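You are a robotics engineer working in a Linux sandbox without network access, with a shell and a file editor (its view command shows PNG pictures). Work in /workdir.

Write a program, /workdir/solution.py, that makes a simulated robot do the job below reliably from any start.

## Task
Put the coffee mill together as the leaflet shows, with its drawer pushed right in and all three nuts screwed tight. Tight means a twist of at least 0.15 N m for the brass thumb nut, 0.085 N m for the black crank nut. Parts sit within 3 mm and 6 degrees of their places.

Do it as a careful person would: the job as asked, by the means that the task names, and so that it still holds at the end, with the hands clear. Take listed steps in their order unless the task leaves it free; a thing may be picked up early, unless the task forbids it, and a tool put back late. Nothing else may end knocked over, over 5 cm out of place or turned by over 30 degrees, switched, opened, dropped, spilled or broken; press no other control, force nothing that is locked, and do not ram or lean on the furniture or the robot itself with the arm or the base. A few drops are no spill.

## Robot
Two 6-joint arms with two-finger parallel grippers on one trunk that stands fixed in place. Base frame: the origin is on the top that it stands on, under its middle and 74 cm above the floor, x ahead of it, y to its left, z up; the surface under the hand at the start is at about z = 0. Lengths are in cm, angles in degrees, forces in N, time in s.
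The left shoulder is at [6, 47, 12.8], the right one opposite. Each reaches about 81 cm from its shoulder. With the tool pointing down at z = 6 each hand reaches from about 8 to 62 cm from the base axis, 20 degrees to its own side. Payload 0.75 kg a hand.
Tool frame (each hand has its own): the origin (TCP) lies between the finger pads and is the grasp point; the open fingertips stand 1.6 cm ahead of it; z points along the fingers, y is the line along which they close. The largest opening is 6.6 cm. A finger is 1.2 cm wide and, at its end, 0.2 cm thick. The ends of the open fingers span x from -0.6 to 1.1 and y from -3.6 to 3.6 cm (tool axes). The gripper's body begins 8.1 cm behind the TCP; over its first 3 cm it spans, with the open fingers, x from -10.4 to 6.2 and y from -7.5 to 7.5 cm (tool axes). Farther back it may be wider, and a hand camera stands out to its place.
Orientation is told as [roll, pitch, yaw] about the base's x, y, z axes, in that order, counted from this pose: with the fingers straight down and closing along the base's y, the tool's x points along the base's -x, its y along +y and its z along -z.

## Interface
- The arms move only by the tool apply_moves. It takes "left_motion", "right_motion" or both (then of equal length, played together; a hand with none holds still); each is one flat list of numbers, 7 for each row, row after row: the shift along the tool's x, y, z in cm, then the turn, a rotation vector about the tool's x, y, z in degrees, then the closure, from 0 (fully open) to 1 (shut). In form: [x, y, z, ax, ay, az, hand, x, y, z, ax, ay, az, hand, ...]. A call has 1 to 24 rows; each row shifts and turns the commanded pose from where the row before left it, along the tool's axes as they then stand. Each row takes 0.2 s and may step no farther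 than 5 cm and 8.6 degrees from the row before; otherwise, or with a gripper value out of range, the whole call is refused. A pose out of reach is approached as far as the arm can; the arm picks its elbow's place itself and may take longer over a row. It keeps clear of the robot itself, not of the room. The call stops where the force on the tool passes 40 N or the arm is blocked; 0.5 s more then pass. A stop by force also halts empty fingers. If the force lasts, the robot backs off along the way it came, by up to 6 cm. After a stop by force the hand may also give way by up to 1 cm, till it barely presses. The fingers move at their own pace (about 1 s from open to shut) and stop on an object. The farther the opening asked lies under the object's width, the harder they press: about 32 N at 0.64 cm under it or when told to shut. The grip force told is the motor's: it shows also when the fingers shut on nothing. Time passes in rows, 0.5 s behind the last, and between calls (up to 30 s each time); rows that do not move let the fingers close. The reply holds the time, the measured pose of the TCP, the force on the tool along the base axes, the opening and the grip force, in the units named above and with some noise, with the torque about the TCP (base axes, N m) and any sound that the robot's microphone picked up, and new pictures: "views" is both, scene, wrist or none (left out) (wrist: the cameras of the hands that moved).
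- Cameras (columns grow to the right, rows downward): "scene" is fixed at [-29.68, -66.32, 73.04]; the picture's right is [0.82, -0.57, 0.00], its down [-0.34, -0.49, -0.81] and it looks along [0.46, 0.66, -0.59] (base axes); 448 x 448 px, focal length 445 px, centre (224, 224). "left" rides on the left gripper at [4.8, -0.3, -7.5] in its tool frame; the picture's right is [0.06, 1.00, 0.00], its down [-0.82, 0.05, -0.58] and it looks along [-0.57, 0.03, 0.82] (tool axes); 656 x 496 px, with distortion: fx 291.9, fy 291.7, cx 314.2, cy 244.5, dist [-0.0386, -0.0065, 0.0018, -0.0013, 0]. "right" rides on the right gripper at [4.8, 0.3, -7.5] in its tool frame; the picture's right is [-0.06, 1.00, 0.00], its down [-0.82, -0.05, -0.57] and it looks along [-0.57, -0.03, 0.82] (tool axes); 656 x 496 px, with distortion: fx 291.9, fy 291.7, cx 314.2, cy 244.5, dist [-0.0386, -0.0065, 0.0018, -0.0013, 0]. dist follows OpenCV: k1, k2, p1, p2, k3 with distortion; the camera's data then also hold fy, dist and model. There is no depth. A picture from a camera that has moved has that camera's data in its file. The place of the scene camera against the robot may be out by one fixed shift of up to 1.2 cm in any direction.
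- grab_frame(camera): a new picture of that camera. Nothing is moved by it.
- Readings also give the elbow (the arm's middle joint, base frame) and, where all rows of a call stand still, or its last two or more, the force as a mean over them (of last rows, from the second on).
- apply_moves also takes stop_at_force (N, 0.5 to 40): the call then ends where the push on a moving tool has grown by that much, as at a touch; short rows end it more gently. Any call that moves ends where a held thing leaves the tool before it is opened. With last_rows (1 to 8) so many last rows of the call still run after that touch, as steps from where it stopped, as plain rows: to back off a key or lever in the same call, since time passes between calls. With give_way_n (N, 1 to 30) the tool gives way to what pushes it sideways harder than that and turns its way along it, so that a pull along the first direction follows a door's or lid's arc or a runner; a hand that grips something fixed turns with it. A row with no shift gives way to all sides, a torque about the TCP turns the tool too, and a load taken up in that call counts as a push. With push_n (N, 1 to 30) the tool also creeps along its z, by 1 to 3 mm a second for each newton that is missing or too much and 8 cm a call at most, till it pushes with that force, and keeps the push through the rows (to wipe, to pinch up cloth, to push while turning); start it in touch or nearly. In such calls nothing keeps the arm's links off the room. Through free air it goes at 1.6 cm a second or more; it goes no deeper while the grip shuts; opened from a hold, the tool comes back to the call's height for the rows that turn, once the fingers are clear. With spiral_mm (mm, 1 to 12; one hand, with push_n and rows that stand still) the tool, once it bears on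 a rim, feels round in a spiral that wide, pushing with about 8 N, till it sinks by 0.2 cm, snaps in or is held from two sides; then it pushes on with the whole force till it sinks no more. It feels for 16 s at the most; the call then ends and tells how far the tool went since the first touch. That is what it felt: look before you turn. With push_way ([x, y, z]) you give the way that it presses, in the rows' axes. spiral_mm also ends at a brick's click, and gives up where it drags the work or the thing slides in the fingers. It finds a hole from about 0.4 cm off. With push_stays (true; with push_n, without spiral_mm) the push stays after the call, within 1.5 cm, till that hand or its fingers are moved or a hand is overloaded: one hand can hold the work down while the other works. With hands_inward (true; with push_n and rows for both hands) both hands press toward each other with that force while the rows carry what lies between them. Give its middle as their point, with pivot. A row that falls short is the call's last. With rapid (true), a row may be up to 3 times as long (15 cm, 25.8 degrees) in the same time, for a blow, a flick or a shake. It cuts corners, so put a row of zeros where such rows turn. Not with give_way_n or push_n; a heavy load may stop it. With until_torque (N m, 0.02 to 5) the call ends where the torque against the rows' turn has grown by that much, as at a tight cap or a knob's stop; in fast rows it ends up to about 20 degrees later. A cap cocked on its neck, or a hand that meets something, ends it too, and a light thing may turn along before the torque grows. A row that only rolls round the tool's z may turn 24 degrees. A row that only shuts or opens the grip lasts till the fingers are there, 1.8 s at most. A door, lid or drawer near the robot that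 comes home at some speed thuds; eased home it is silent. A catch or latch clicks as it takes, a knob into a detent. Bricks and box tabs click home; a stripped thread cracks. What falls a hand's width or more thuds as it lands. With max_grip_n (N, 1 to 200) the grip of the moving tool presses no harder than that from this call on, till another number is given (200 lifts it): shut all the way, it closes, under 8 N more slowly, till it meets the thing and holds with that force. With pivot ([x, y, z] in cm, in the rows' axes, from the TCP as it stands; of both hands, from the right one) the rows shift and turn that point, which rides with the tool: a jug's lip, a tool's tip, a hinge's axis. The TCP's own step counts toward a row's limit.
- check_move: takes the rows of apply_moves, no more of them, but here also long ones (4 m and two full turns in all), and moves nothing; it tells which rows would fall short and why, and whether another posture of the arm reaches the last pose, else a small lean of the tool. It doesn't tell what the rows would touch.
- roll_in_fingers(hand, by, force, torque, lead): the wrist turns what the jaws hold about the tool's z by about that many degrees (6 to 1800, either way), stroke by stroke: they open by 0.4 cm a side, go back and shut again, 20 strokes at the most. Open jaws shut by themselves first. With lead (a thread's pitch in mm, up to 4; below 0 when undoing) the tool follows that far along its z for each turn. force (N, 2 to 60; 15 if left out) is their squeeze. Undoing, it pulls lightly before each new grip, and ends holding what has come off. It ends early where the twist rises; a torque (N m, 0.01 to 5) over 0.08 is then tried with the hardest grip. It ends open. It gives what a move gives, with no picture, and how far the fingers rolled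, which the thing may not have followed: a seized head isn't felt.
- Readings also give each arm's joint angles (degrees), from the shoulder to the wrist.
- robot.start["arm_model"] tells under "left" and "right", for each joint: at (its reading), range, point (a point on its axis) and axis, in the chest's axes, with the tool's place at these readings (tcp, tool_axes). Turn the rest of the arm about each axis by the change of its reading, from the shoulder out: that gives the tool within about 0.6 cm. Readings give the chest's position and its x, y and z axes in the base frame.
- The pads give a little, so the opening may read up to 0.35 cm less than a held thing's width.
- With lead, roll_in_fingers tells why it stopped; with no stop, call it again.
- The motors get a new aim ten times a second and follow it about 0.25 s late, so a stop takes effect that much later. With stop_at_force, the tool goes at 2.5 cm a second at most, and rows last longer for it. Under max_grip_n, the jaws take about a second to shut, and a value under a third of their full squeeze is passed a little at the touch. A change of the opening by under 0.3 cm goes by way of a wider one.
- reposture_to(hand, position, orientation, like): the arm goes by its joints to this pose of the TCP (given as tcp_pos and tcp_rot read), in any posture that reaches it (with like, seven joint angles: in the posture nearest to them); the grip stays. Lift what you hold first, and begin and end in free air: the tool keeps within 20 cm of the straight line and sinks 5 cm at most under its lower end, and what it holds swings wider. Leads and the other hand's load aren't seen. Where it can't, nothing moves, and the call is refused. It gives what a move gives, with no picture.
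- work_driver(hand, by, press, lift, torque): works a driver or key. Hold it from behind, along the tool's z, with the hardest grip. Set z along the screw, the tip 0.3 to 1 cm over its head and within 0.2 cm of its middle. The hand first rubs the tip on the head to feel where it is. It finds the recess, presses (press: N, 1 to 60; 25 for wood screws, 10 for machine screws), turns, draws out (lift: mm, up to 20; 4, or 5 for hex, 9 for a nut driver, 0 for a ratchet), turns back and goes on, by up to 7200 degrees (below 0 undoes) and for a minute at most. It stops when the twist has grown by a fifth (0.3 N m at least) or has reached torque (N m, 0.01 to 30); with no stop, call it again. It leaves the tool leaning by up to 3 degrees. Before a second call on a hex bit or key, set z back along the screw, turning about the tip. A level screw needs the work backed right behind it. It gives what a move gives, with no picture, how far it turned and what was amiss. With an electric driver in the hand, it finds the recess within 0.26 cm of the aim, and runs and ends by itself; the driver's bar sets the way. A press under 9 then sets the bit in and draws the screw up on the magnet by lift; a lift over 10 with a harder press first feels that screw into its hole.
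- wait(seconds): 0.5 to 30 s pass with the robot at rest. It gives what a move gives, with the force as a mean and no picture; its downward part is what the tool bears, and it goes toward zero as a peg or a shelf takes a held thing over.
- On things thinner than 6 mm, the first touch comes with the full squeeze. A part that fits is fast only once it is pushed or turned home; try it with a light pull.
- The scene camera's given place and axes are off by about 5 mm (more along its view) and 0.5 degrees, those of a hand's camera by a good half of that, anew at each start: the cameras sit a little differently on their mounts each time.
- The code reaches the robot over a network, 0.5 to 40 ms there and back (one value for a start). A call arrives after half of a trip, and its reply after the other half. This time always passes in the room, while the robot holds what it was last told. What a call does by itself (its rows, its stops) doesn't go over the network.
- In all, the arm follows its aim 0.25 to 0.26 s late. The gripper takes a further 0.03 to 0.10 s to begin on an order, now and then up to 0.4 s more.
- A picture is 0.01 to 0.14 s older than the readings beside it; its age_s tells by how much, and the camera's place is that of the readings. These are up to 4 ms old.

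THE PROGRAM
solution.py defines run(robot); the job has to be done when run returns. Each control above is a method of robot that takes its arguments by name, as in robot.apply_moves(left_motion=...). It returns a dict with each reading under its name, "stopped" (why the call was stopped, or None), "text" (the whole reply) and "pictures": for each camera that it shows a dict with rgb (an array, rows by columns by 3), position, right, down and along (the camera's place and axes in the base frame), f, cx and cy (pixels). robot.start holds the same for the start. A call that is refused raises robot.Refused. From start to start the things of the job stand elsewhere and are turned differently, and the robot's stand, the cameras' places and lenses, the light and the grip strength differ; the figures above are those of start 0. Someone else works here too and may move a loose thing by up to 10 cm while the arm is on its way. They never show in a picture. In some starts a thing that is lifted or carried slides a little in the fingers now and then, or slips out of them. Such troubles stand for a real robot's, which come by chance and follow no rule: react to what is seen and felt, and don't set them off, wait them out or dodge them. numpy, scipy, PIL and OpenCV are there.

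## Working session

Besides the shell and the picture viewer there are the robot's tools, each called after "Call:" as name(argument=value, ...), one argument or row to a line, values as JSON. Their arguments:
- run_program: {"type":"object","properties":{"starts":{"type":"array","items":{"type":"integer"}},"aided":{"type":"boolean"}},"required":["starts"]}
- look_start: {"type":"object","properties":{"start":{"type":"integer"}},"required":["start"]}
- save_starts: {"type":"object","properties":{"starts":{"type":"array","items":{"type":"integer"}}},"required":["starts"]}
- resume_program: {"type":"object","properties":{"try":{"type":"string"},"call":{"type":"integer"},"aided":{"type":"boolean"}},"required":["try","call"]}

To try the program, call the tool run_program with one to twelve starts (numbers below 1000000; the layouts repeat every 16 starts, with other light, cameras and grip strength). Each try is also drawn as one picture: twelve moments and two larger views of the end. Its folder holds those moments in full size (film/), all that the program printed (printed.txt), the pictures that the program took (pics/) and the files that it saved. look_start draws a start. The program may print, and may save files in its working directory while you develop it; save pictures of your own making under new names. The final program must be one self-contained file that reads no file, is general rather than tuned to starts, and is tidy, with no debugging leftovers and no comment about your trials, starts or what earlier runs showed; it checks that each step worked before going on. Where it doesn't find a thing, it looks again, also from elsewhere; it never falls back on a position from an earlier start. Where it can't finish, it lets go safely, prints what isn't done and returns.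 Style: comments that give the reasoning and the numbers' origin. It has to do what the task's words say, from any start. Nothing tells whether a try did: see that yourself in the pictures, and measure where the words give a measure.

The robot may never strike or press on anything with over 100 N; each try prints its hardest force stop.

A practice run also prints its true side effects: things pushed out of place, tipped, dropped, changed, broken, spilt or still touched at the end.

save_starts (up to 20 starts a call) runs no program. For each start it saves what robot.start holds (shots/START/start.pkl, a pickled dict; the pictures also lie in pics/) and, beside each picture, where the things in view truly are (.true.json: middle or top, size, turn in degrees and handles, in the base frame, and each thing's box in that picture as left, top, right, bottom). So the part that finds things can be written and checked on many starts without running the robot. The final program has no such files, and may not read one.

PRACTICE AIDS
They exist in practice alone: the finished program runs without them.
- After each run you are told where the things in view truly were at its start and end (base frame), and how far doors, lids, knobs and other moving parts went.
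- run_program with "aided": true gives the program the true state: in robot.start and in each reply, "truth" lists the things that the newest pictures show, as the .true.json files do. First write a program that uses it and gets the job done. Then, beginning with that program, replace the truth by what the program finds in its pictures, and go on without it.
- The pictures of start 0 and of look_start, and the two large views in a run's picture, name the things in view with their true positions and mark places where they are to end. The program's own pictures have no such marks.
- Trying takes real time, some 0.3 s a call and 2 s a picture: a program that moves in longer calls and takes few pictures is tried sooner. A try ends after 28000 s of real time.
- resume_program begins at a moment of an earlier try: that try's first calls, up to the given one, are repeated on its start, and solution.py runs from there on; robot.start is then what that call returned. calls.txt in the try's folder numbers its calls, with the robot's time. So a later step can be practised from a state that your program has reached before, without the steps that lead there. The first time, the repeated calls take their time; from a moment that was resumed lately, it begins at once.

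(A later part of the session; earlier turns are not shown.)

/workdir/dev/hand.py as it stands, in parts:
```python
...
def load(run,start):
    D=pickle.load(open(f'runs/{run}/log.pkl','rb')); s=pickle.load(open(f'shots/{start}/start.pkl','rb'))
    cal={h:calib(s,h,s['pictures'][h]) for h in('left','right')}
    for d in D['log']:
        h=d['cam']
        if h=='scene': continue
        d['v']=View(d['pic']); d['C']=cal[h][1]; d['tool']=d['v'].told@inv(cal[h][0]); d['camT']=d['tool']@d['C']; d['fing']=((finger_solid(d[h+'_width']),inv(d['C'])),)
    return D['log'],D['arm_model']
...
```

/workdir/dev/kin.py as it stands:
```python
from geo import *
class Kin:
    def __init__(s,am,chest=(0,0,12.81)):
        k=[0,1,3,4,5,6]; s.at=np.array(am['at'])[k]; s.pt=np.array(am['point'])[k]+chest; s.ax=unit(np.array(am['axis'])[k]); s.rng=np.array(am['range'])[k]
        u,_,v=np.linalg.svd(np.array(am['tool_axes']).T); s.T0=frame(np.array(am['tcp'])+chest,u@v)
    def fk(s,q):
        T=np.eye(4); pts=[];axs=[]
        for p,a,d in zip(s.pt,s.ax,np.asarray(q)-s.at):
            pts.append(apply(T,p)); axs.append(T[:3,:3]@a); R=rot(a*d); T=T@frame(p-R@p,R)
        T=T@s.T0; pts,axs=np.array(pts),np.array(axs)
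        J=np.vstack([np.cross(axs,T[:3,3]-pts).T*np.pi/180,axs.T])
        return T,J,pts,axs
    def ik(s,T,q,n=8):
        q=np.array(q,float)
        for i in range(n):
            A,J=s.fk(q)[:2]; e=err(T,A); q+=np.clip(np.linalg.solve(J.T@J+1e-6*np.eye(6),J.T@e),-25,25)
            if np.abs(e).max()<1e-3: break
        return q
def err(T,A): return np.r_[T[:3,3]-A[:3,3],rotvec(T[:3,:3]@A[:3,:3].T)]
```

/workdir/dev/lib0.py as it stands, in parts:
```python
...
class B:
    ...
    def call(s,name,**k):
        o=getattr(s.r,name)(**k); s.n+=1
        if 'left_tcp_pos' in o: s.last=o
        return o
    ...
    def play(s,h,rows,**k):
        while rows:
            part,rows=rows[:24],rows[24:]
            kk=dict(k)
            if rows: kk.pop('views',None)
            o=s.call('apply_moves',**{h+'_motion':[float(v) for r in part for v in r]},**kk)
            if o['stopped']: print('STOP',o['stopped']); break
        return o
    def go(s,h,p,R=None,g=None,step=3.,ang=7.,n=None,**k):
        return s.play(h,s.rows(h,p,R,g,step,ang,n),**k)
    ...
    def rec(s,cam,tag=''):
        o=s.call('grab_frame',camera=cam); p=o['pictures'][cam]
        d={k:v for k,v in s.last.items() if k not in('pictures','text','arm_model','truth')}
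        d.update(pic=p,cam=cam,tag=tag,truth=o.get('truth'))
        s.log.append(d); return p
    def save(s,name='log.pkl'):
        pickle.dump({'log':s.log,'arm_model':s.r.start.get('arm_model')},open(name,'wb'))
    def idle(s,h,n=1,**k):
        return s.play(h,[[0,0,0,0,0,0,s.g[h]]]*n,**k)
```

View /workdir/start0/pics/000_scene.png

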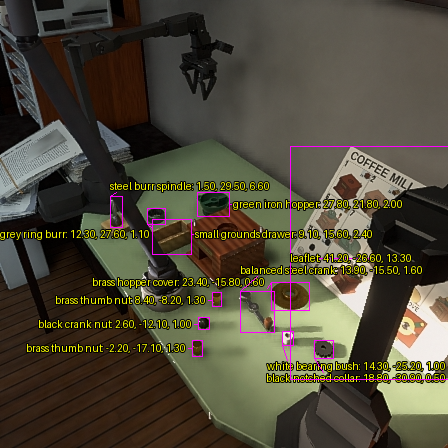

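```bash
cd /workdir; ls runs/005_start2 runs/005_start2/film | head -60; cat runs/005_start2/printed.txt | tail -20; cat dev/sheet.py dev/mont.py; ls tmp; python -c "
import pickle
D=pickle.load(open('runs/005_start2/log.pkl','rb'))
for i,d in enumerate(D['log']): print(i,d['cam'],d['tag'],d.get(d['cam']+'_tcp_pos'),d.get(d['cam']+'_tcp_rot'))
import json
print(json.dumps(D['arm_model']))
"
```

```text
runs/005_start2:
calls.txt
film
film.png
log.pkl
pics
printed.txt
solution.py

runs/005_start2/film:
00_0s.png
01_12s.png
02_24s.png
03_39s.png
04_52s.png
05_65s.png
06_76s.png
07_88s.png
08_100s.png
09_118s.png
10_131s.png
11_139s.png
STOP stopped in row 1 (right hand): the arm was blocked (upper arm on something outside); the commanded pose is now the measured one
import sys; sys.path.insert(0,'dev')
from geo import *
import pickle
# sheet.py run cols scale tags/indices [crop]
L=pickle.load(open(f'runs/{sys.argv[1]}/log.pkl','rb'))['log']; cols=int(sys.argv[2]); sc=float(sys.argv[3]); sel=sys.argv[4].split(',')
cr=[int(x) for x in sys.argv[5].split(',')] if len(sys.argv)>5 else [0,0,656,496]
ims=[]
for i,d in enumerate(L):
    if d['tag'] in sel or str(i) in sel:
        im=d['pic']['rgb'][cr[1]:cr[3],cr[0]:cr[2],::-1]; im=(255*(im/255.)**0.8).astype(np.uint8)
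        im=cv2.resize(im,None,fx=sc,fy=sc,interpolation=cv2.INTER_CUBIC if sc>1 else cv2.INTER_AREA); cv2.putText(im,f"{i} {d['tag']}",(3,14),0,0.5,(0,255,255),1); ims.append(im)
montage(ims,cols,'tmp/m.png')
import sys,cv2,numpy as np,glob
# usage: mont.py out cols scale rot files...   (file may have :x0,y0,x1,y1 crop)
out,cols,sc,rot=sys.argv[1],int(sys.argv[2]),float(sys.argv[3]),int(sys.argv[4])
ims=[]
crop=None
for f in sys.argv[5:]:
    if f.startswith('crop='): crop=[int(v) for v in f[5:].split(',')]; continue
    im=cv2.imread(f)
    if im is None: print('missing',f); continue
    if crop: im=im[crop[1]:crop[3],crop[0]:crop[2]]
    if rot: im=im[::-1,::-1].copy()
    im=cv2.resize(im,None,fx=sc,fy=sc,interpolation=cv2.INTER_CUBIC if sc>1 else cv2.INTER_AREA)
    cv2.putText(im,'/'.join([f.split('/')[-3][:14],f.split('/')[-1][:-4]]) if f.count('/')>1 else f,(3,14),0,0.45,(0,255,255),1)
    ims.append(im)
H=max(i.shape[0] for i in ims);W=max(i.shape[1] for i in ims)
ims=[cv2.copyMakeBorder(i,0,H-i.shape[0],0,W-i.shape[1],0) for i in ims]
while len(ims)%cols: ims.append(np.zeros_like(ims[0]))
cv2.imwrite(out,np.vstack([np.hstack(ims[i:i+cols]) for i in range(0,len(ims),cols)]))
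err.pkl
m.png
m1.png
m2.png
scenes0.png
scenes1.png
scenes2.png
scenes3.png
0 left finger [25.07, 25.06, 21.92] [0.5, -0.1, -59.6]
1 left finger [25.08, 25.05, 21.88] [0.5, -0.2, -60.0]
2 left finger [25.05, 25.06, 21.74] [0.4, 0.3, -60.0]
3 left finger [25.04, 25.02, 21.72] [0.7, 0.4, -60.0]
4 left finger [25.03, 24.97, 21.68] [0.6, 0.2, -60.0]
5 left finger [25.02, 24.98, 21.68] [0.6, 0.3, -60.0]
6 left hopper [38.35, 6.81, 8.53] [0.4, -0.3, -90.2]
7 left hopper [38.24, 11.96, 5.61] [-1.0, 0.9, -90.2]
8 left hopper [35.23, 10.12, 6.91] [0.1, -0.2, -30.1]
9 left hopper [39.67, 8.02, 10.07] [-0.3, -0.7, -29.7]
10 left burr [27.63, 13.23, 5.71] [-0.5, -1.0, -29.9]
11 left burr [23.76, 15.43, 3.84] [0.6, 1.0, -30.0]
12 left burr [25.0, 14.58, 5.19] [-0.2, -0.1, -0.5]
13 left drawer [12.56, 10.61, 14.9] [0.4, -1.3, -90.0]
14 left drawer [10.69, 14.04, 11.28] [0.7, 1.2, -50.1]
15 left drawer [14.04, 14.67, 12.67] [-0.1, 0.1, -129.9]
16 left spindle [3.38, 23.01, 17.22] [0.5, -0.3, -129.7]
17 left spindle [6.46, 26.96, 15.65] [-0.4, 0.4, -130.0]
18 left spindle [11.19, 24.21, 12.19] [0.5, -0.1, -175.0]
19 left spindle [11.06, 24.41, 6.08] [0.2, -0.1, -175.0]
20 right finger [17.98, -22.1, 20.3] [-0.3, -0.3, 60.3]
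21 right finger [18.0, -22.05, 20.23] [-0.3, -0.4, 60.3]
22 right finger [17.96, -22.05, 20.2] [-0.4, -0.4, 60.2]
23 right finger [17.97, -22.04, 20.17] [-0.4, -0.4, 60.3]
24 right finger [17.98, -22.05, 20.14] [-0.4, -0.4, 60.3]
25 right finger [17.97, -22.06, 20.13] [-0.4, -0.3, 60.3]
26 right cover [24.5, -16.06, 6.91] [-0.2, -0.6, 80.2]
27 right cover [23.59, -18.93, 5.88] [0.4, 0.7, 80.0]
28 right cover [24.63, -21.35, 6.5] [0.1, 0.1, 109.6]
29 right collar [23.88, -28.99, 4.9] [-0.1, -0.5, 79.6]
30 right collar [23.2, -31.52, 4.25] [0.3, 0.7, 79.5]
31 right collar [24.35, -34.05, 4.36] [-0.1, -0.1, 110.3]
32 right crank [10.3, -16.97, 6.65] [-0.4, -0.8, 79.9]
33 right crank [9.78, -20.04, 6.02] [-0.1, 0.9, 80.0]
34 right crank [10.36, -21.87, 6.7] [0.1, -0.4, 110.2]
35 right bush [2.84, -20.1, 4.88] [-0.1, -0.7, 80.3]
36 right bush [2.73, -22.96, 4.05] [-0.2, 0.7, 79.9]
37 right bush [3.12, -25.19, 4.78] [-0.1, -0.3, 109.8]
38 right cnut [5.48, -27.49, 4.48] [0.2, 0.2, 80.7]
39 right cnut [5.05, -29.68, 4.47] [0.2, -0.2, 79.4]
40 right cnut [5.62, -32.29, 4.49] [-0.3, -0.4, 109.0]
41 right tnut [6.26, -6.2, 5.33] [0.2, 1.0, 84.4]
42 right tnut [6.27, -6.19, 5.33] [0.2, 1.0, 84.5]
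43 right tnut [5.88, -7.88, 4.67] [0.5, 0.0, 106.1]
44 right front [6.77, -10.21, 12.92] [-1.1, 0.1, 41.2]
45 right front [4.62, -9.51, 9.2] [1.1, -1.1, 40.3]
46 right front [5.79, -11.28, 7.35] [-0.6, -14.0, 59.5]
{"left": {"at": [0.15, -19.11, 0.0, 90.92, -0.14, 108.88, -0.2], "range": [[-175.0, 175.0], [-104.0, 70.0], [0.0, 0.0], [2.0, 178.0], [-175.0, 175.0], [-105.0, 126.0], [-175.0, 175.0]], "point": [[6.0, 47.0, -4.8], [6.0, 47.0, 0.0], [6.0, 47.0, 0.0], [1.81, 47.01, 30.3], [20.81, 46.96, 36.54], [30.31, 46.94, 39.66], [30.18, 46.96, 29.19]], "axis": [[0.0, 0.0, -1.0], [0.0026, 1.0, 0.0], [0.0, 0.0, 0.0], [0.0026, 1.0, 0.0], [-0.9501, 0.0025, -0.3121], [0.0019, 1.0, 0.0023], [0.0121, -0.0023, 0.9999]], "slides": [false, false, false, false, false, false, false], "tcp": [30.07, 46.98, 19.69], "tool_axes": [[-0.9999, 0.0046, 0.0113], [0.0046, 1.0, 0.0023], [-0.0113, 0.0023, -0.9999]]}, "right": {"at": [35.52, -16.09, 0.0, 86.79, -0.03, 110.0, 35.46], "range": [[-175.0, 175.0], [-104.0, 70.0], [0.0, 0.0], [2.0, 178.0], [-175.0, 175.0], [-105.0, 126.0], [-175.0, 175.0]], "point": [[6.0, -47.0, -4.8], [6.0, -47.0, 0.0], [6.0, -47.0, 0.0], [3.89, -48.51, 30.48], [19.25, -37.54, 37.09], [26.93, -32.06, 40.4], [26.83, -32.14, 29.92]], "axis": [[0.0, 0.0, 1.0], [-0.581, 0.8139, 0.0], [0.0, 0.0, 0.0], [-0.581, 0.8139, 0.0], [0.7682, 0.5483, 0.3306], [-0.5808, 0.814, -0.0005], [-0.0097, -0.0075, -0.9999]], "slides": [false, false, false, false, false, false, false], "tcp": [26.75, -32.21, 20.42], "tool_axes": [[-1.0, 0.0, 0.0089], [-0.0001, 1.0, -0.0075], [-0.0089, -0.0075, -0.9999]]}}
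```

```bash
cd /workdir; python dev/sheet.py 005_start2 3 1 6,7,11,13,14,19,27,30,33,36,39,44; cp tmp/m.png tmp/m1.png
```

```text
(no output)
```

View /workdir/tmp/m1.png

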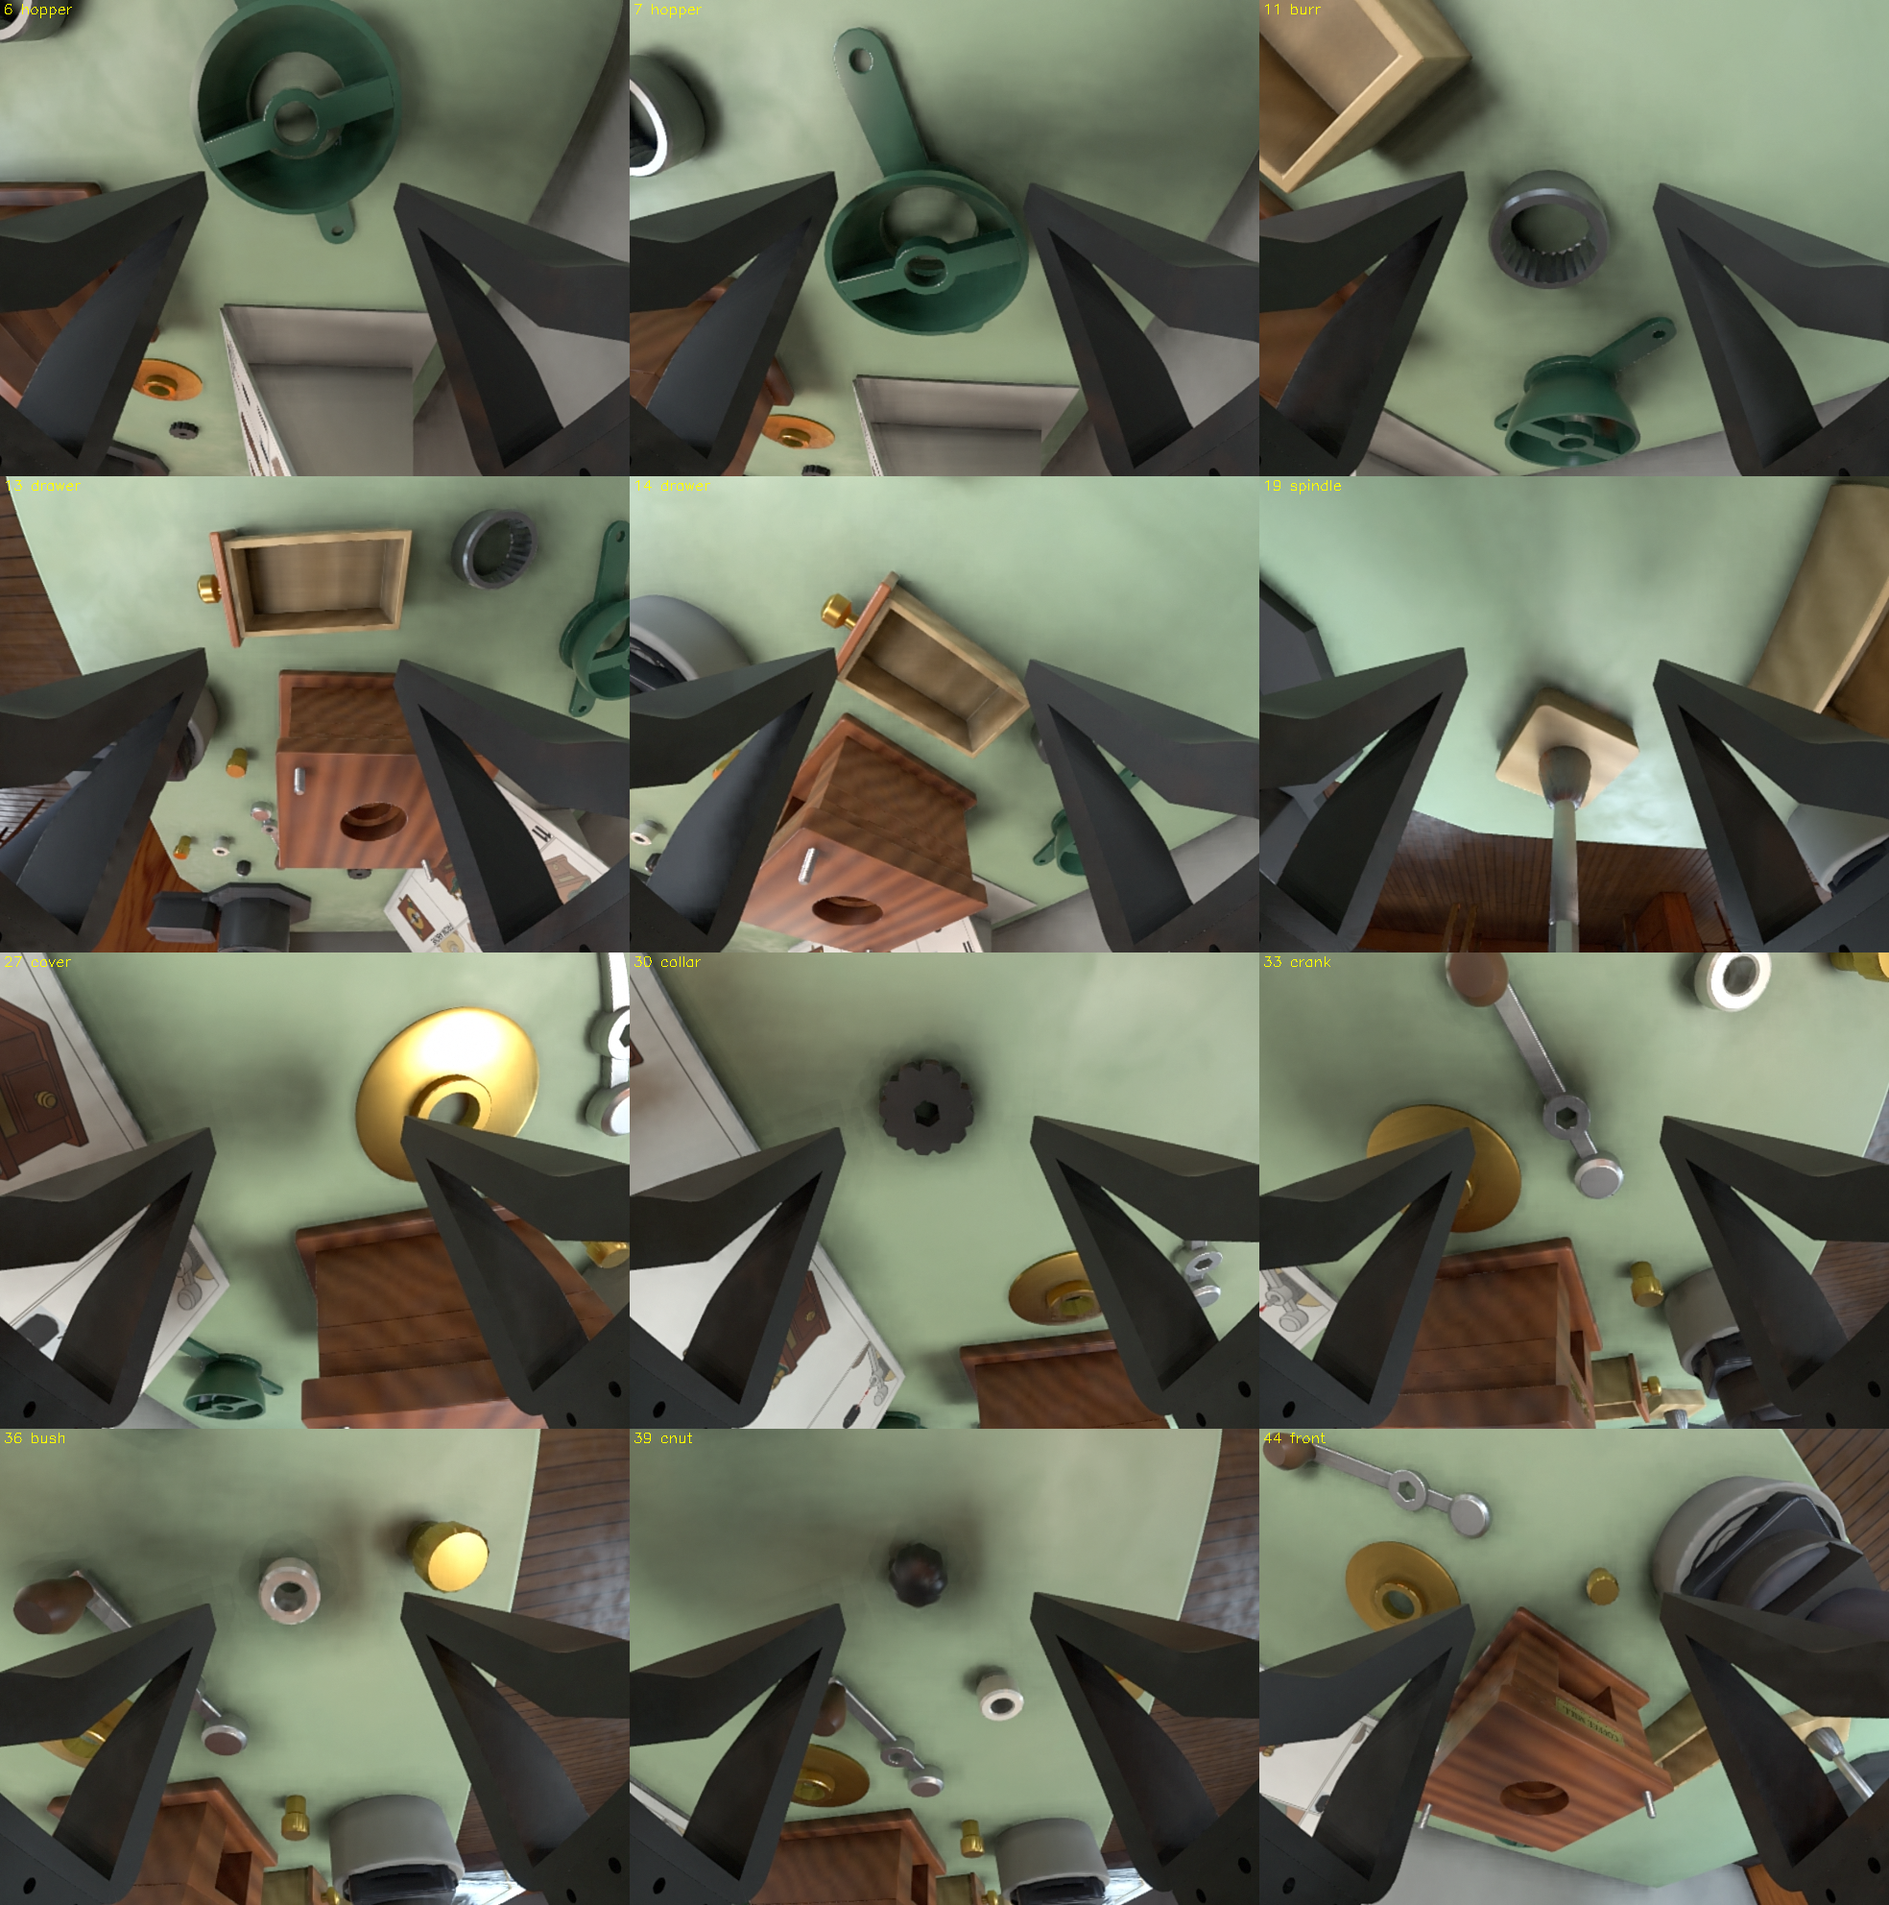

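```bash
cd /workdir; cat dev/e4.py dev/t10.py; head -12 runs/005_start2/calls.txt; python - <<'E'
import json,glob
for s in range(3):
  for f in sorted(glob.glob(f'shots/{s}/pics/*.true.json')):
    print(s,f[-18:],[t['name'] for t in json.load(open(f))['things'] if 'case' in t['name'] or 'mill' in t['name'] or 'block' in t['name']])
E
python - <<'E'
import pickle
s=pickle.load(open('/workdir/shots/2/start.pkl','rb')); print(s.keys()); print(s.get('text'))
E
```

```text
def run(robot):
    b=B(robot); rng=np.random.default_rng(1); out=[]
    for h,pl in(('left',[((18.5,2,22),-75),((20,20,8),-40)]),('right',[((18.5,-2,22),75),((14,-22,8),60)])):
        p,R=b.pose(h); cmd=[p,R]
        def play(rows,tag):
            for r in rows:
                cmd[0]=cmd[0]+cmd[1]@np.array(r[:3]); cmd[1]=cmd[1]@Rot.from_rotvec(r[3:6],degrees=True).as_matrix()
            o=b.play(h,rows); out.append((h,tag,cmd[0].copy(),cmd[1].copy(),{k:v for k,v in o.items() if k not in('pictures','text')}))
        for c,yaw in pl:
            play(b.rows(h,(c[0],c[1],26),(0,0,yaw),frm=cmd),'far'); play(b.rows(h,c,(0,0,yaw),frm=cmd),'far')
            for i in range(45):
                s=[.15,.3,1][i//15]
                play(b.rows(h,c+rng.normal(size=3)*s,np.array([0,0,yaw])+rng.normal(size=3)*s*2,frm=cmd)+[[0.]*7]*2,'near')
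        play(b.rows(h,(20,30*(1 if h=='left' else -1),20),(0,0,0),frm=cmd),'far')
    print(b.last['text'][:60])
    pickle.dump((out,robot.start['arm_model']),open('log.pkl','wb'))
import sys; sys.path.insert(0,'dev')
from kin import *
import pickle
run='006_start2'; h='left'
out,am=pickle.load(open(f'runs/{run}/log.pkl','rb')); st=pickle.load(open(f'shots/{run[9:]}/start.pkl','rb'))
K=Kin(am[h]); D=[o for o in out if o[0]==h and o[1]=='near'][:45]
A0=frame(st[h+'_tcp_pos'],RPY(st[h+'_tcp_rot'])); fix=frame(st[h+'_tcp_pos'],RPY([0,0,0]))@inv(A0); qp=None
E=[];W=[];X=[]
for k,(_,_,p,R,o) in enumerate(D):
    T=frame(o[h+'_tcp_pos'],RPY(o[h+'_tcp_rot'])); q=K.ik(T,np.array(o[h+'_joint angles'])[[0,1,3,4,5,6]]); qc=K.ik(fix@frame(p,R),q); J=K.fk(q)[1]
    F=np.array(o[h+'_wrist_force']); M=np.array(o[h+'_ft_torque']); E.append(qc-q); W.append(np.r_[F,M]); X.append(err(fix@frame(p,R),T))
    if qp is not None and k<22: print('dq',q-qp,'lead',qc-q,'F',F,M)
    qp=q
E,W,X=map(np.array,(E,W,X))
A=np.column_stack([W,np.ones(len(W))]); M=np.linalg.lstsq(A,X,rcond=None)[0]; print((X-A@M).std(0),X.std(0))
print(np.linalg.svd(W[:,:3]-W[:,:3].mean(0))[1:])
1 2.4 s apply_moves
2 4.1 s apply_moves
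3 4.1 s grab_frame
4 6.1 s apply_moves
5 6.1 s grab_frame
6 8.0 s apply_moves
7 8.1 s grab_frame
8 10.0 s apply_moves
9 10.0 s grab_frame
10 12.0 s apply_moves
11 12.0 s grab_frame
12 13.9 s apply_moves
0 000_left.true.json []
0 00_right.true.json []
0 00_scene.true.json []
1 000_left.true.json []
1 00_right.true.json []
1 00_scene.true.json []
2 000_left.true.json ['cherry mill case']
2 00_right.true.json ['cherry mill case']
2 00_scene.true.json ['cherry mill case']
dict_keys(['stopped', 'text', 't', 'left_tcp_pos', 'left_tcp_rot', 'left_wrist_force', 'left_ft_torque', 'left_width', 'left_finger_force', 'left_joint angles', 'left_elbow', 'right_tcp_pos', 'right_tcp_rot', 'right_wrist_force', 'right_ft_torque', 'right_width', 'right_finger_force', 'right_joint angles', 'right_elbow', 'chest position', 'chest axes', 'pictures', 'arm_model'])
t: 0.0
left_tcp_pos: [30.07, 46.99, 32.5]
left_tcp_rot: [0.1, 0.7, -0.3]
left_wrist_force: [-0.2, -0.1, 0.1]
left_ft_torque: [0.01, 0.02, -0.01]
left_width: 6.61
left_finger_force: 0.1
left_joint angles: [0.2, -19.1, 0.0, 90.9, -0.1, 108.9, -0.2]
left_elbow: [1.88, 46.87, 43.12]
right_tcp_pos: [26.76, -32.2, 33.22]
right_tcp_rot: [-0.4, 0.5, 0.0]
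right_wrist_force: [-0.1, 0.9, 1.3]
right_ft_torque: [0.0, -0.03, 0.03]
right_width: 6.61
right_finger_force: 0.0
right_joint angles: [35.5, -16.1, 0.0, 86.8, 0.0, 110.0, 35.5]
right_elbow: [3.87, -48.52, 43.55]
chest position: [0.0, -0.01, 12.81]
chest axes: [[1.0, 0.0, 0.0], [0.0, 1.0, 0.0], [0.0, 0.0, 1.0]]
```

```bash
cd /workdir; python - <<'E'
import json,glob
for s in range(16):
  seen={}
  for f in sorted(glob.glob(f'shots/{s}/pics/*.true.json')):
    for t in json.load(open(f))['things']: seen[t['name']+(str(t['centre']) if 'thumb' in t['name'] else '')]=t
  print(s,' '.join(f"{k.split('[')[0].split()[-1] if 'nut' not in k else k.split()[1]+'nut'}({t['centre'][0]:.0f},{t['centre'][1]:.0f}{','+str(int(t['yaw'])) if any(w in k for w in('drawer','case','steel crank','green iron','leaflet')) else ''})" for k,t in seen.items()))
E
python dev/t10.py
```

```text
0 drawer(9,16,-88) spindle(2,30) burr(12,28) hopper(28,22,-92) bush(14,-25) cover(23,-16) collar(19,-31) crank(14,-16,-98) thumbnut(8,-8) thumbnut(-2,-17) cranknut(3,-12) leaflet(41,-27,-93)
1 drawer(10,17,-90) spindle(1,29) hopper(24,23,-95) bush(20,-21) cover(24,-13) collar(20,-27) crank(16,-17,-87) thumbnut(9,-11) thumbnut(6,-19) cranknut(2,-28) leaflet(41,-31,-88)
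2 drawer(12,12,-85) spindle(4,24) burr(25,14) hopper(38,9,-70) bush(2,-23) cover(24,-19) collar(23,-32) crank(10,-20,-76) thumbnut(7,-6) cranknut(5,-30) leaflet(41,-28,-91) case(18,-3,-90)
3 drawer(2,20,-91) spindle(4,32) burr(14,28) hopper(27,22,-69) bush(14,-27) cover(20,-15) collar(20,-27) crank(8,-15,-86) thumbnut(3,-9) thumbnut(0,-16) cranknut(14,-32) leaflet(40,-25,-87) block(4,32) case(18,2,-90)
4 drawer(6,17,-83) spindle(5,27) burr(14,27) hopper(32,24,-91) bush(12,-28) cover(23,-17) collar(20,-30) crank(12,-15,-123) thumbnut(7,-6) thumbnut(-1,-19) cranknut(1,-25) leaflet(41,-31,-91)
5 drawer(13,18,-92) spindle(6,35) burr(20,29) hopper(37,14,-57) bush(5,-25) cover(20,-15) collar(21,-31) crank(9,-16,-111) thumbnut(1,-9) thumbnut(-4,-16) cranknut(9,-32) leaflet(41,-22,-87) block(6,35)
6 drawer(9,17,-118) burr(14,29) hopper(38,10,-101) bush(7,-23) cover(24,-17) collar(24,-30) crank(16,-18,-93) thumbnut(9,-14) thumbnut(2,-20) cranknut(0,-27) leaflet(41,-32,-92)
7 drawer(8,13,-105) spindle(-1,24) burr(23,18) hopper(35,6,-84) bush(-0,-26) cover(24,-19) collar(20,-31) crank(15,-20,-100) thumbnut(6,-6) thumbnut(7,-27) cranknut(5,-19) leaflet(42,-33,-88)
8 drawer(16,16,-90) spindle(1,22) burr(18,24) hopper(37,11,-91) bush(18,-37) cover(25,-18) collar(24,-33) crank(13,-24,-117) thumbnut(12,-13) thumbnut(3,-11) cranknut(1,-31) leaflet(42,-27,-90)
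9 drawer(3,12,-89) spindle(-1,25) burr(10,28) hopper(28,21,-99) bush(13,-33) cover(22,-22) collar(21,-34) crank(10,-23,-115) thumbnut(4,-8) cranknut(3,-34) leaflet(41,-35,-93) case(18,-3,-90)
10 drawer(10,18,-101) spindle(0,31) burr(9,28) hopper(25,22,-98) bush(25,-27) cover(36,-2) collar(25,-16) crank(14,-18,-95) thumbnut(2,-8) thumbnut(1,-16) cranknut(10,-32) case(18,2,-90) leaflet(41,-31,-93)
11 drawer(13,17,-65) spindle(5,31) burr(25,32) hopper(34,16,-87) bush(3,-26) cover(22,-17) collar(23,-28) crank(10,-15,-100) thumbnut(8,-5) thumbnut(-3,-17) cranknut(8,-30) leaflet(40,-24,-89)
12 drawer(14,17,-86) spindle(6,32) burr(20,26) hopper(36,16,-119) bush(20,-30) cover(23,-14) collar(25,-27) crank(12,-16,-104) thumbnut(6,-14) thumbnut(1,-18) cranknut(6,-25) leaflet(40,-16,-92)
13 drawer(10,18,-86) spindle(6,29) burr(16,30) hopper(26,22,-90) bush(13,-29) cover(21,-13) collar(20,-25) crank(10,-14,-83) thumbnut(8,2) thumbnut(-0,-10) case(18,2,-90) leaflet(41,-24,-94) block(6,29)
14 drawer(8,16,-85) spindle(3,26) burr(15,33) hopper(33,14,-98) bush(-0,-23) cover(21,-16) collar(17,-28) crank(12,-16,-96) thumbnut(-2,-17) leaflet(39,-29,-91)
15 drawer(2,10,-91) spindle(6,31) burr(16,30) hopper(26,22,-88) bush(16,-33) cover(22,-17) collar(21,-29) crank(12,-15,-81) thumbnut(3,-13) thumbnut(5,-20) cranknut(7,-28) leaflet(40,-23,-92)
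dq [ 0.02 -0.01  0.02  0.   -0.51  0.02] lead [-0.2  -1.25 -0.87 -0.13  0.15  0.15] F [  5.2 -16.9   4.8] [0.25 0.16 0.02]
dq [ 0.05  0.03 -0.08  0.    0.05  0.05] lead [-0.14 -1.07 -0.88 -0.22 -0.02 -0.06] F [ 2.3 -9.1  2. ] [0.28 0.11 0.  ]
dq [-0.01 -0.05 -0.6   0.1   0.76 -0.  ] lead [-0.23 -0.64 -1.01 -0.06 -0.05  0.27] F [-2.6  7.8 -5.2] [-0.29 -0.16  0.  ]
dq [ 0.1  -0.   -0.48  0.    0.09  0.1 ] lead [ 0.07 -0.53 -0.64 -0.02 -0.45  0.34] F [-3.9 11.8 -6.5] [-0.25 -0.12  0.01]
dq [-0.17  0.01 -0.3  -0.81 -0.02 -0.28] lead [-0.33 -0.24 -0.76  0.05 -0.19  0.08] F [-4.6 14.8 -5.3] [-0.33  0.01  0.01]
dq [-0.01  0.04 -0.09  0.61 -0.34 -0.03] lead [-0.08 -0.81  0.02  0.03 -0.56  0.02] F [ 2.1 -5.2  4.3] [ 0.34  0.   -0.02]
dq [ 0.   -0.01  0.06 -0.1  -0.05 -0.01] lead [-0.19 -0.69 -0.13  0.13 -0.14 -0.03] F [ 1.8 -4.2  2. ] [-0.11  0.04 -0.02]
dq [-0.13 -0.1   0.2   0.2   0.2  -0.11] lead [-0.38 -0.98  0.15  0.21 -0.23 -0.21] F [ 1.9 -9.6  3.4] [-0.2  -0.16  0.  ]
dq [-0.09  0.01 -0.03  0.1   0.02 -0.08] lead [-0.15 -0.74 -0.37 -0.13 -0.54  0.04] F [-2.3  6.9 -3.5] [ 0.1  -0.08 -0.01]
dq [-0.01  0.06  0.19  0.1  -0.05  0.  ] lead [-0.19 -1.08  0.41  0.1  -0.76 -0.02] F [  1.9 -10.2   5.2] [ 0.23 -0.03  0.01]
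dq [ 0.01 -0.07  0.29 -0.1  -0.12 -0.  ] lead [-0.09 -0.93  0.19 -0.21 -0.48  0.11] F [ 1.9 -5.1  3.4] [-0.13  0.05 -0.02]
dq [ 0.18  0.13 -0.18 -0.21  0.15 -0.14] lead [ 0.   -1.48  0.49 -0.2  -0.8   0.14] F [ 1.2 -4.7  0. ] [-0.25  0.01 -0.01]
dq [ 0.   -0.07  0.08  0.   -0.22  0.  ] lead [-0.16 -1.22 -0.04  0.02 -0.71  0.09] F [ 0.9 -2.2 -1.8] [ 0.17  0.01 -0.03]
dq [-0.03 -0.01  0.13  0.11 -0.02  0.28] lead [-0.38 -1.04 -0.03 -0.04 -0.37  0.06] F [  3.3 -13.3   5.4] [ 0.3   0.03 -0.03]
dq [-0.16 -0.   -0.14  0.06  0.53 -1.26] lead [-0.42 -0.44 -0.97  0.04  0.07 -0.36] F [-3.4 10.4 -6. ] [-0.26 -0.16  0.03]
dq [ 0.27 -0.09  0.46 -0.25 -0.86  1.75] lead [-0.17 -1.37  0.96 -0.05 -1.46  0.26] F [  2.7 -10.7   5.2] [ 0.25  0.13 -0.01]
dq [ 0.03 -0.11  0.34 -0.03 -0.06 -1.37] lead [-0.25 -1.62 -0.36 -0.03 -0.22  0.13] F [ 1.7 -8.  -1.9] [-0.29 -0.03  0.04]
dq [-0.53  0.04 -0.09  0.02 -0.04  0.78] lead [-0.38 -0.55 -0.94  0.08 -0.22  0.14] F [-1.6  3.9 -2.3] [0.3 0.  0. ]
dq [ 0.4  -0.06  0.46  0.01 -0.69  0.41] lead [-0.1  -1.34 -0.01 -0.13 -0.54  0.29] F [  3.5 -14.1   4.2] [ 0.3   0.04 -0.02]
dq [ 0.    1.79 -2.88 -0.45  2.27 -1.09] lead [-0.43 -0.02 -1.06  0.2   0.14  0.01] F [-3.8 14.8 -7.1] [-0.34  0.01  0.02]
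dq [ 0.21 -1.82  3.46  0.75 -2.21  1.23] lead [-0.16 -1.62 -0.03  0.16 -0.44  0.28] F [  2.8 -11.6   2.5] [ 0.04 -0.02 -0.02]
[0.1  0.06 0.11 0.17 0.15 0.13] [0.11 0.14 0.33 0.42 0.23 0.14]
(array([92.78,  9.96,  3.52]), array([[ 0.24, -0.91,  0.35],
       [ 0.02, -0.36, -0.93],
       [ 0.97,  0.23, -0.06]]))
```

```bash
cd /workdir; cat > dev/e5.py <<'E'
def run(robot):
    import os
    try: print('read ok',len(open('/workdir/dev/e5.py').read()), os.getcwd(), os.cpu_count())
    except Exception as e: print('cannot read',e, os.getcwd())
    t0=time.process_time(); a=np.random.rand(600,600); [a@a for i in range(20)]; print('cpu',time.process_time()-t0)
    b=B(robot); out=[]
    def note(tag): out.append((tag,{k:v for k,v in b.last.items() if k not in('pictures','text')}))
    b.go('right',(30,-30,25),(0,0,0)); b.go('left',(25,25,28),(0,0,-45))
    b.go('left',(18.5,2,28),(0,0,-75)); b.go('left',(18.5,2,22),(0,0,-75)); note('arr')
    for i in range(4): b.call('wait',seconds=1); note('wait')
    for i in range(14): b.idle('left'); note('idle')
    for i in range(4): b.call('wait',seconds=1); note('wait')
    for i in range(20): b.play('left',[[0,0,.15,0,0,0,0]]); note('down')
    for i in range(20): b.play('left',[[0,.1,0,0,0,0,0]]); note('side')
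    for i in range(8): b.play('left',[[0,0,0,0,0,0,0]],push_n=1) if 0 else b.idle('left',4); note('idle4')
    pickle.dump((out,robot.start['arm_model']),open('noise.pkl','wb'))
    b.go('left',(20,8,22),(0,0,-90))
    b.go('right',(20,-18,25),(0,0,60),g=1); b.go('right',(20,-17,30),(0,-45,90))
    for yaw in(0,-45,-90,-135,-180):
        b.go('left',(20,8,22),(0,0,yaw),g=0); b.rec('right','open')
        if yaw in(0,-90,-180): b.go('left',(20,8,22),(0,0,yaw),g=0.7,n=4); b.rec('right','shut')
    b.go('left',(20,8,22),(0,0,-90),g=0); b.go('left',(20,8,30),(0,0,-90))
    b.go('right',(20,-12,22),(0,-60,90)); b.rec('right','below')
    b.go('left',(25,25,25),(0,0,-60))
    b.go('right',(14,-22,20),(0,-20,90)); b.go('right',(3,-20,14),(0,-45,90)); b.rec('right','pole')
    b.go('right',(14,-14,18),(0,-35,135)); b.rec('right','pole')
    b.go('right',(14,-22,20),(0,-20,90))
    b.go('left',(14,18,20),(0,-35,-130),g=1); b.rec('left','pole')
    b.go('left',(25,25,25),(0,0,-60))
    b.rec('scene','end')
    b.save()
E
cat dev/lib0.py dev/e5.py > solution.py
```

```text
(no output)
```

Call:
run_program(
  starts=[3],
  aided=true,
)

```text
start 3: the program ran to its end; ended at 110 s after 108 calls; force stops 0; side effects: none; picture: runs/007_start3/film.png
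truly, at the start (base frame, cm): small grounds drawer middle [2.5, 19.9, 2.4], turned -91.0 degrees; steel burr spindle middle [3.5, 32.4, 6.6], turned -118.0 degrees; grey ring burr middle [13.7, 27.5, 1.1], turned -81.0 degrees; green iron hopper middle [27.1, 21.5, 2.0], turned -69.0 degrees; white bearing bush middle [14.3, -26.9, 1.0], turned -66.0 degrees; brass hopper cover middle [20.3, -15.2, 0.6], turned -97.0 degrees; black notched collar middle [20.4, -27.1, 0.5], turned -70.0 degrees; balanced steel crank middle [8.2, -14.9, 1.6], turned -86.0 degrees; brass thumb nut middle [2.6, -8.8, 1.3], turned -94.0 degrees; brass thumb nut middle [0.3, -16.4, 1.3], turned -70.0 degrees; black crank nut middle [14.5, -31.7, 1.0], turned -100.0 degrees; leaflet middle [40.4, -25.0, 13.3], turned -87.0 degrees; beech spindle block middle [3.5, 32.4, 0.9], turned -118.0 degrees; cherry mill case middle [18.5, 2.0, 5.9], turned -90.0 degrees
truly, at the end (base frame, cm): small grounds drawer middle [2.5, 19.9, 2.4], turned -91.0 degrees; steel burr spindle middle [3.5, 32.4, 6.6], turned -118.0 degrees; grey ring burr middle [13.7, 27.5, 1.1], turned -81.0 degrees; green iron hopper middle [27.1, 21.5, 2.0], turned -69.0 degrees; white bearing bush middle [14.3, -26.9, 1.0], turned -66.0 degrees; brass hopper cover middle [20.3, -15.2, 0.6], turned -97.0 degrees; black notched collar middle [20.4, -27.1, 0.5], turned -70.0 degrees; balanced steel crank middle [8.2, -14.9, 1.6], turned -86.0 degrees; brass thumb nut middle [2.6, -8.8, 1.3], turned -94.0 degrees; brass thumb nut middle [0.3, -16.4, 1.3], turned -70.0 degrees; black crank nut middle [14.5, -31.7, 1.0], turned -100.0 degrees; cherry mill case middle [18.5, 2.0, 5.9], turned -90.0 degrees; leaflet middle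 [40.4, -25.0, 13.3], turned -87.0 degrees; beech spindle block middle [3.5, 32.4, 0.9], turned -118.0 degrees
read ok 1936 /workdir/runs/007_start3 2
cpu 0.362429299
STOP stopped in row 3 (right hand): the arm was blocked (upper arm on something outside); the commanded pose is now the measured one
```

```bash
cd /workdir; python - <<'E'
import pickle,numpy as np
np.set_printoptions(precision=2,suppress=True,linewidth=200)
out,am=pickle.load(open('runs/007_start3/noise.pkl','rb'))
p=None
for tag,o in out:
    x=np.r_[o['left_tcp_pos'],o['left_tcp_rot']]
    if p is not None: print(tag,(x-p)[:3]*10,(x-p)[3:],'F',o['left_wrist_force'],o['left_ft_torque'])
    p=x
E
python dev/sheet.py 007_start3 4 .74 open,shut,below,pole
```

```text
wait [-0.2  0.2  0.1] [ 0.  -0.1  0. ] F [4.3, -16.4, 4.6] [0.27, -0.05, 0.0]
wait [-0.1  0.2  0.2] [-0.1  0.   0. ] F [3.6, -15.0, 3.3] [0.25, -0.01, 0.0]
wait [0.  0.1 0.2] [0. 0. 0.] F [3.9, -13.7, 3.6] [0.21, -0.06, 0.01]
wait [-0.2  0.1  0. ] [ 0.  -0.1  0. ] F [3.7, -12.8, 3.9] [0.2, 0.0, -0.04]
idle [-0.1  0.1  0.1] [0. 0. 0.] F [4.0, -12.2, 3.3] [0.19, -0.04, -0.01]
idle [0.  0.  0.1] [0. 0. 0.] F [3.6, -11.7, 2.1] [0.2, -0.08, 0.02]
idle [0.  0.1 0.1] [0. 0. 0.] F [3.9, -11.5, 2.8] [0.2, -0.02, -0.03]
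idle [-0.1  0.   0.1] [0. 0. 0.] F [3.3, -11.0, 2.4] [0.18, -0.01, -0.01]
idle [0.  0.  0.1] [0. 0. 0.] F [3.8, -11.0, 2.2] [0.12, -0.05, -0.01]
idle [0.1 0.  0.1] [0. 0. 0.] F [3.2, -10.8, 2.5] [0.14, -0.01, -0.02]
idle [0.  0.1 0.1] [0. 0. 0.] F [3.6, -10.2, 2.3] [0.14, -0.05, -0.06]
idle [-0.1  0.   0.1] [ 0.  -0.1  0. ] F [2.8, -10.6, 1.6] [0.16, -0.05, 0.01]
idle [0.  0.  0.1] [0. 0. 0.] F [1.9, -10.0, 1.4] [0.17, -0.05, 0.04]
idle [0.  0.1 0. ] [0. 0. 0.] F [2.0, -8.5, 2.1] [0.16, -0.07, 0.0]
idle [-0.1  0.   0.1] [0. 0. 0.] F [3.4, -9.2, 1.8] [0.14, -0.05, 0.02]
idle [0.  0.  0.1] [0. 0. 0.] F [2.5, -9.0, 1.2] [0.15, 0.01, 0.01]
idle [0.  0.1 0.3] [0. 0. 0.] F [3.0, -8.3, 1.5] [0.16, -0.05, 0.01]
idle [0.  0.  0.1] [0. 0. 0.] F [2.6, -9.6, 1.0] [0.13, -0.04, 0.01]
wait [-0.1  0.1  0.2] [ 0.  -0.1  0. ] F [2.3, -7.1, 1.8] [0.13, -0.04, 0.0]
wait [0.  0.  0.2] [0. 0. 0.] F [2.2, -7.6, 1.6] [0.06, -0.05, -0.02]
wait [0.  0.  0.2] [0. 0. 0.] F [2.1, -7.5, 0.7] [0.1, -0.05, 0.02]
wait [0.  0.  0.1] [0. 0. 0.] F [2.3, -6.3, 0.7] [0.08, -0.03, -0.01]
down [-0.1  0.   0.1] [0. 0. 0.] F [2.2, -5.8, 2.4] [0.25, 0.02, -0.02]
down [ 0.1 -0.8 -0.1] [ 0.  -0.3  0. ] F [2.0, -8.2, 3.8] [0.27, 0.02, 0.02]
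down [ 0.1 -0.4 -0.1] [ 0.  -0.1  0. ] F [2.1, -9.2, 4.1] [0.31, 0.04, 0.0]
down [ 0.   0.3 -1.9] [0.  0.1 0. ] F [3.8, -11.0, 5.5] [0.29, 0.04, 0.03]
down [ 0.   0.2 -1.8] [0.  0.1 0. ] F [1.7, -10.7, 4.3] [0.31, 0.01, -0.01]
down [ 0.2 -0.7 -1.6] [ 0.  -0.1  0. ] F [3.2, -10.7, 4.8] [0.27, 0.05, 0.03]
down [-0.1  0.  -0.7] [ 0.  -0.1  0. ] F [2.6, -10.2, 4.7] [0.26, 0.05, 0.02]
down [ 0.1  0.1 -2.1] [0.  0.1 0. ] F [3.5, -10.1, 4.9] [0.28, -0.01, -0.01]
down [ 0.  -0.3 -0.8] [ 0.  -0.1  0. ] F [3.0, -9.9, 3.7] [0.31, -0.01, 0.0]
down [-0.5  1.  -4.1] [0.  0.3 0. ] F [2.9, -11.5, 4.1] [0.26, -0.02, 0.0]
down [ 0.1 -0.2 -0.3] [ 0.  -0.1  0. ] F [3.4, -12.3, 3.9] [0.3, 0.03, -0.01]
down [ 0.4 -0.6 -1.5] [ 0.  -0.1  0. ] F [3.1, -10.4, 4.5] [0.32, -0.01, 0.01]
down [-0.2  0.  -1.4] [0. 0. 0.] F [3.4, -11.5, 4.4] [0.31, 0.02, 0.01]
down [ 0.  -0.1 -0.2] [0. 0. 0.] F [2.5, -10.2, 4.7] [0.29, 0.06, 0.02]
down [ 0.3  0.  -1.4] [ 0.  -0.1  0. ] F [2.6, -9.3, 4.7] [0.28, 0.08, -0.02]
down [-0.1 -0.2 -1.3] [0. 0. 0.] F [2.9, -8.7, 4.0] [0.3, 0.03, 0.02]
down [-0.1  0.6 -2.5] [0.  0.2 0. ] F [3.3, -10.8, 4.0] [0.29, 0.04, -0.01]
down [ 0.  -0.6 -0.4] [ 0.  -0.2  0. ] F [2.8, -9.4, 3.7] [0.27, 0.04, -0.01]
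down [-0.1  0.4 -2.6] [0.  0.1 0. ] F [3.4, -8.6, 3.5] [0.25, 0.03, -0.05]
down [ 0.  -0.2 -0.9] [ 0.  -0.1  0. ] F [3.8, -10.7, 4.6] [0.28, 0.07, 0.01]
side [-0.1  0.   0. ] [0. 0. 0.] F [2.7, -8.7, 3.9] [0.26, 0.06, -0.01]
side [0.1 0.  0. ] [0.  0.1 0. ] F [1.2, -6.0, 2.0] [0.2, 0.0, 0.02]
side [ 1.6  0.4 -0.1] [0. 0. 0.] F [0.5, -6.2, 2.4] [0.16, 0.03, 0.01]
side [ 0.4  0.3 -0.2] [0. 0. 0.] F [2.5, -11.2, 4.3] [0.26, 0.05, 0.03]
side [ 0.7  0.1 -0.3] [0. 0. 0.] F [2.3, -11.1, 3.9] [0.27, 0.0, 0.02]
side [1.6 0.6 0. ] [0. 0. 0.] F [2.0, -8.0, 3.0] [0.24, 0.01, 0.02]
side [ 0.5  0.2 -0.5] [-0.1  0.   0. ] F [3.8, -10.5, 3.8] [0.32, 0.03, 0.0]
side [ 1.5  0.5 -0.2] [0. 0. 0.] F [2.1, -5.9, 1.8] [0.09, -0.01, 0.05]
side [0.5 0.2 0. ] [ 0.   0.  -0.1] F [2.5, -8.7, 2.5] [0.16, 0.0, -0.04]
side [ 0.3  0.  -0.1] [0. 0. 0.] F [2.4, -8.7, 2.5] [0.15, -0.02, 0.05]
side [1.5 0.4 0.3] [0.  0.  0.1] F [1.7, -4.3, 1.5] [0.06, -0.04, 0.04]
side [ 1.8  0.5 -0.2] [0. 0. 0.] F [1.1, -4.3, 0.7] [0.05, -0.03, 0.0]
side [0.1 0.  0. ] [0. 0. 0.] F [1.0, -4.2, 0.9] [0.05, -0.03, 0.01]
side [1.4 0.6 0.5] [0. 0. 0.] F [1.5, -3.6, 0.3] [0.03, -0.05, 0.0]
side [ 1.1  0.1 -0.2] [0. 0. 0.] F [-0.4, 1.2, -2.3] [-0.09, -0.09, 0.03]
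side [1.3 0.4 0.3] [0. 0. 0.] F [-0.4, 3.3, -2.0] [-0.09, -0.07, 0.01]
side [0.8 0.1 0.1] [0. 0. 0.] F [-0.7, 2.5, -2.7] [-0.18, -0.08, 0.0]
side [0. 0. 0.] [0. 0. 0.] F [-0.9, -1.0, -0.5] [-0.06, -0.11, 0.06]
side [1.5 0.6 0. ] [0. 0. 0.] F [0.2, -3.0, -0.8] [-0.07, -0.1, 0.01]
side [0.8 0.1 0.1] [ 0.  -0.1  0. ] F [-1.0, 4.4, -3.2] [-0.19, -0.11, 0.04]
idle4 [0.  0.  0.2] [0. 0. 0.] F [-0.9, 3.4, -1.8] [-0.18, -0.11, 0.0]
idle4 [0.1 0.  0.2] [0. 0. 0.] F [-1.6, 2.7, -3.2] [-0.15, -0.12, -0.01]
idle4 [ 0.  -0.1  0.1] [0. 0. 0.] F [-1.3, 2.1, -2.5] [-0.16, -0.1, 0.04]
idle4 [-0.1  0.   0.1] [0. 0. 0.] F [1.1, -2.7, -0.5] [0.0, -0.03, 0.01]
idle4 [0.1 0.1 0. ] [0. 0. 0.] F [0.4, -1.2, 0.5] [0.01, -0.03, 0.01]
idle4 [0. 0. 0.] [0. 0. 0.] F [1.1, -1.9, -0.5] [0.05, 0.0, 0.05]
idle4 [0.  0.  0.1] [0. 0. 0.] F [0.4, -1.0, 1.0] [0.04, -0.08, -0.01]
idle4 [0. 0. 0.] [0. 0. 0.] F [0.3, -1.5, 0.2] [0.04, -0.03, -0.03]
```

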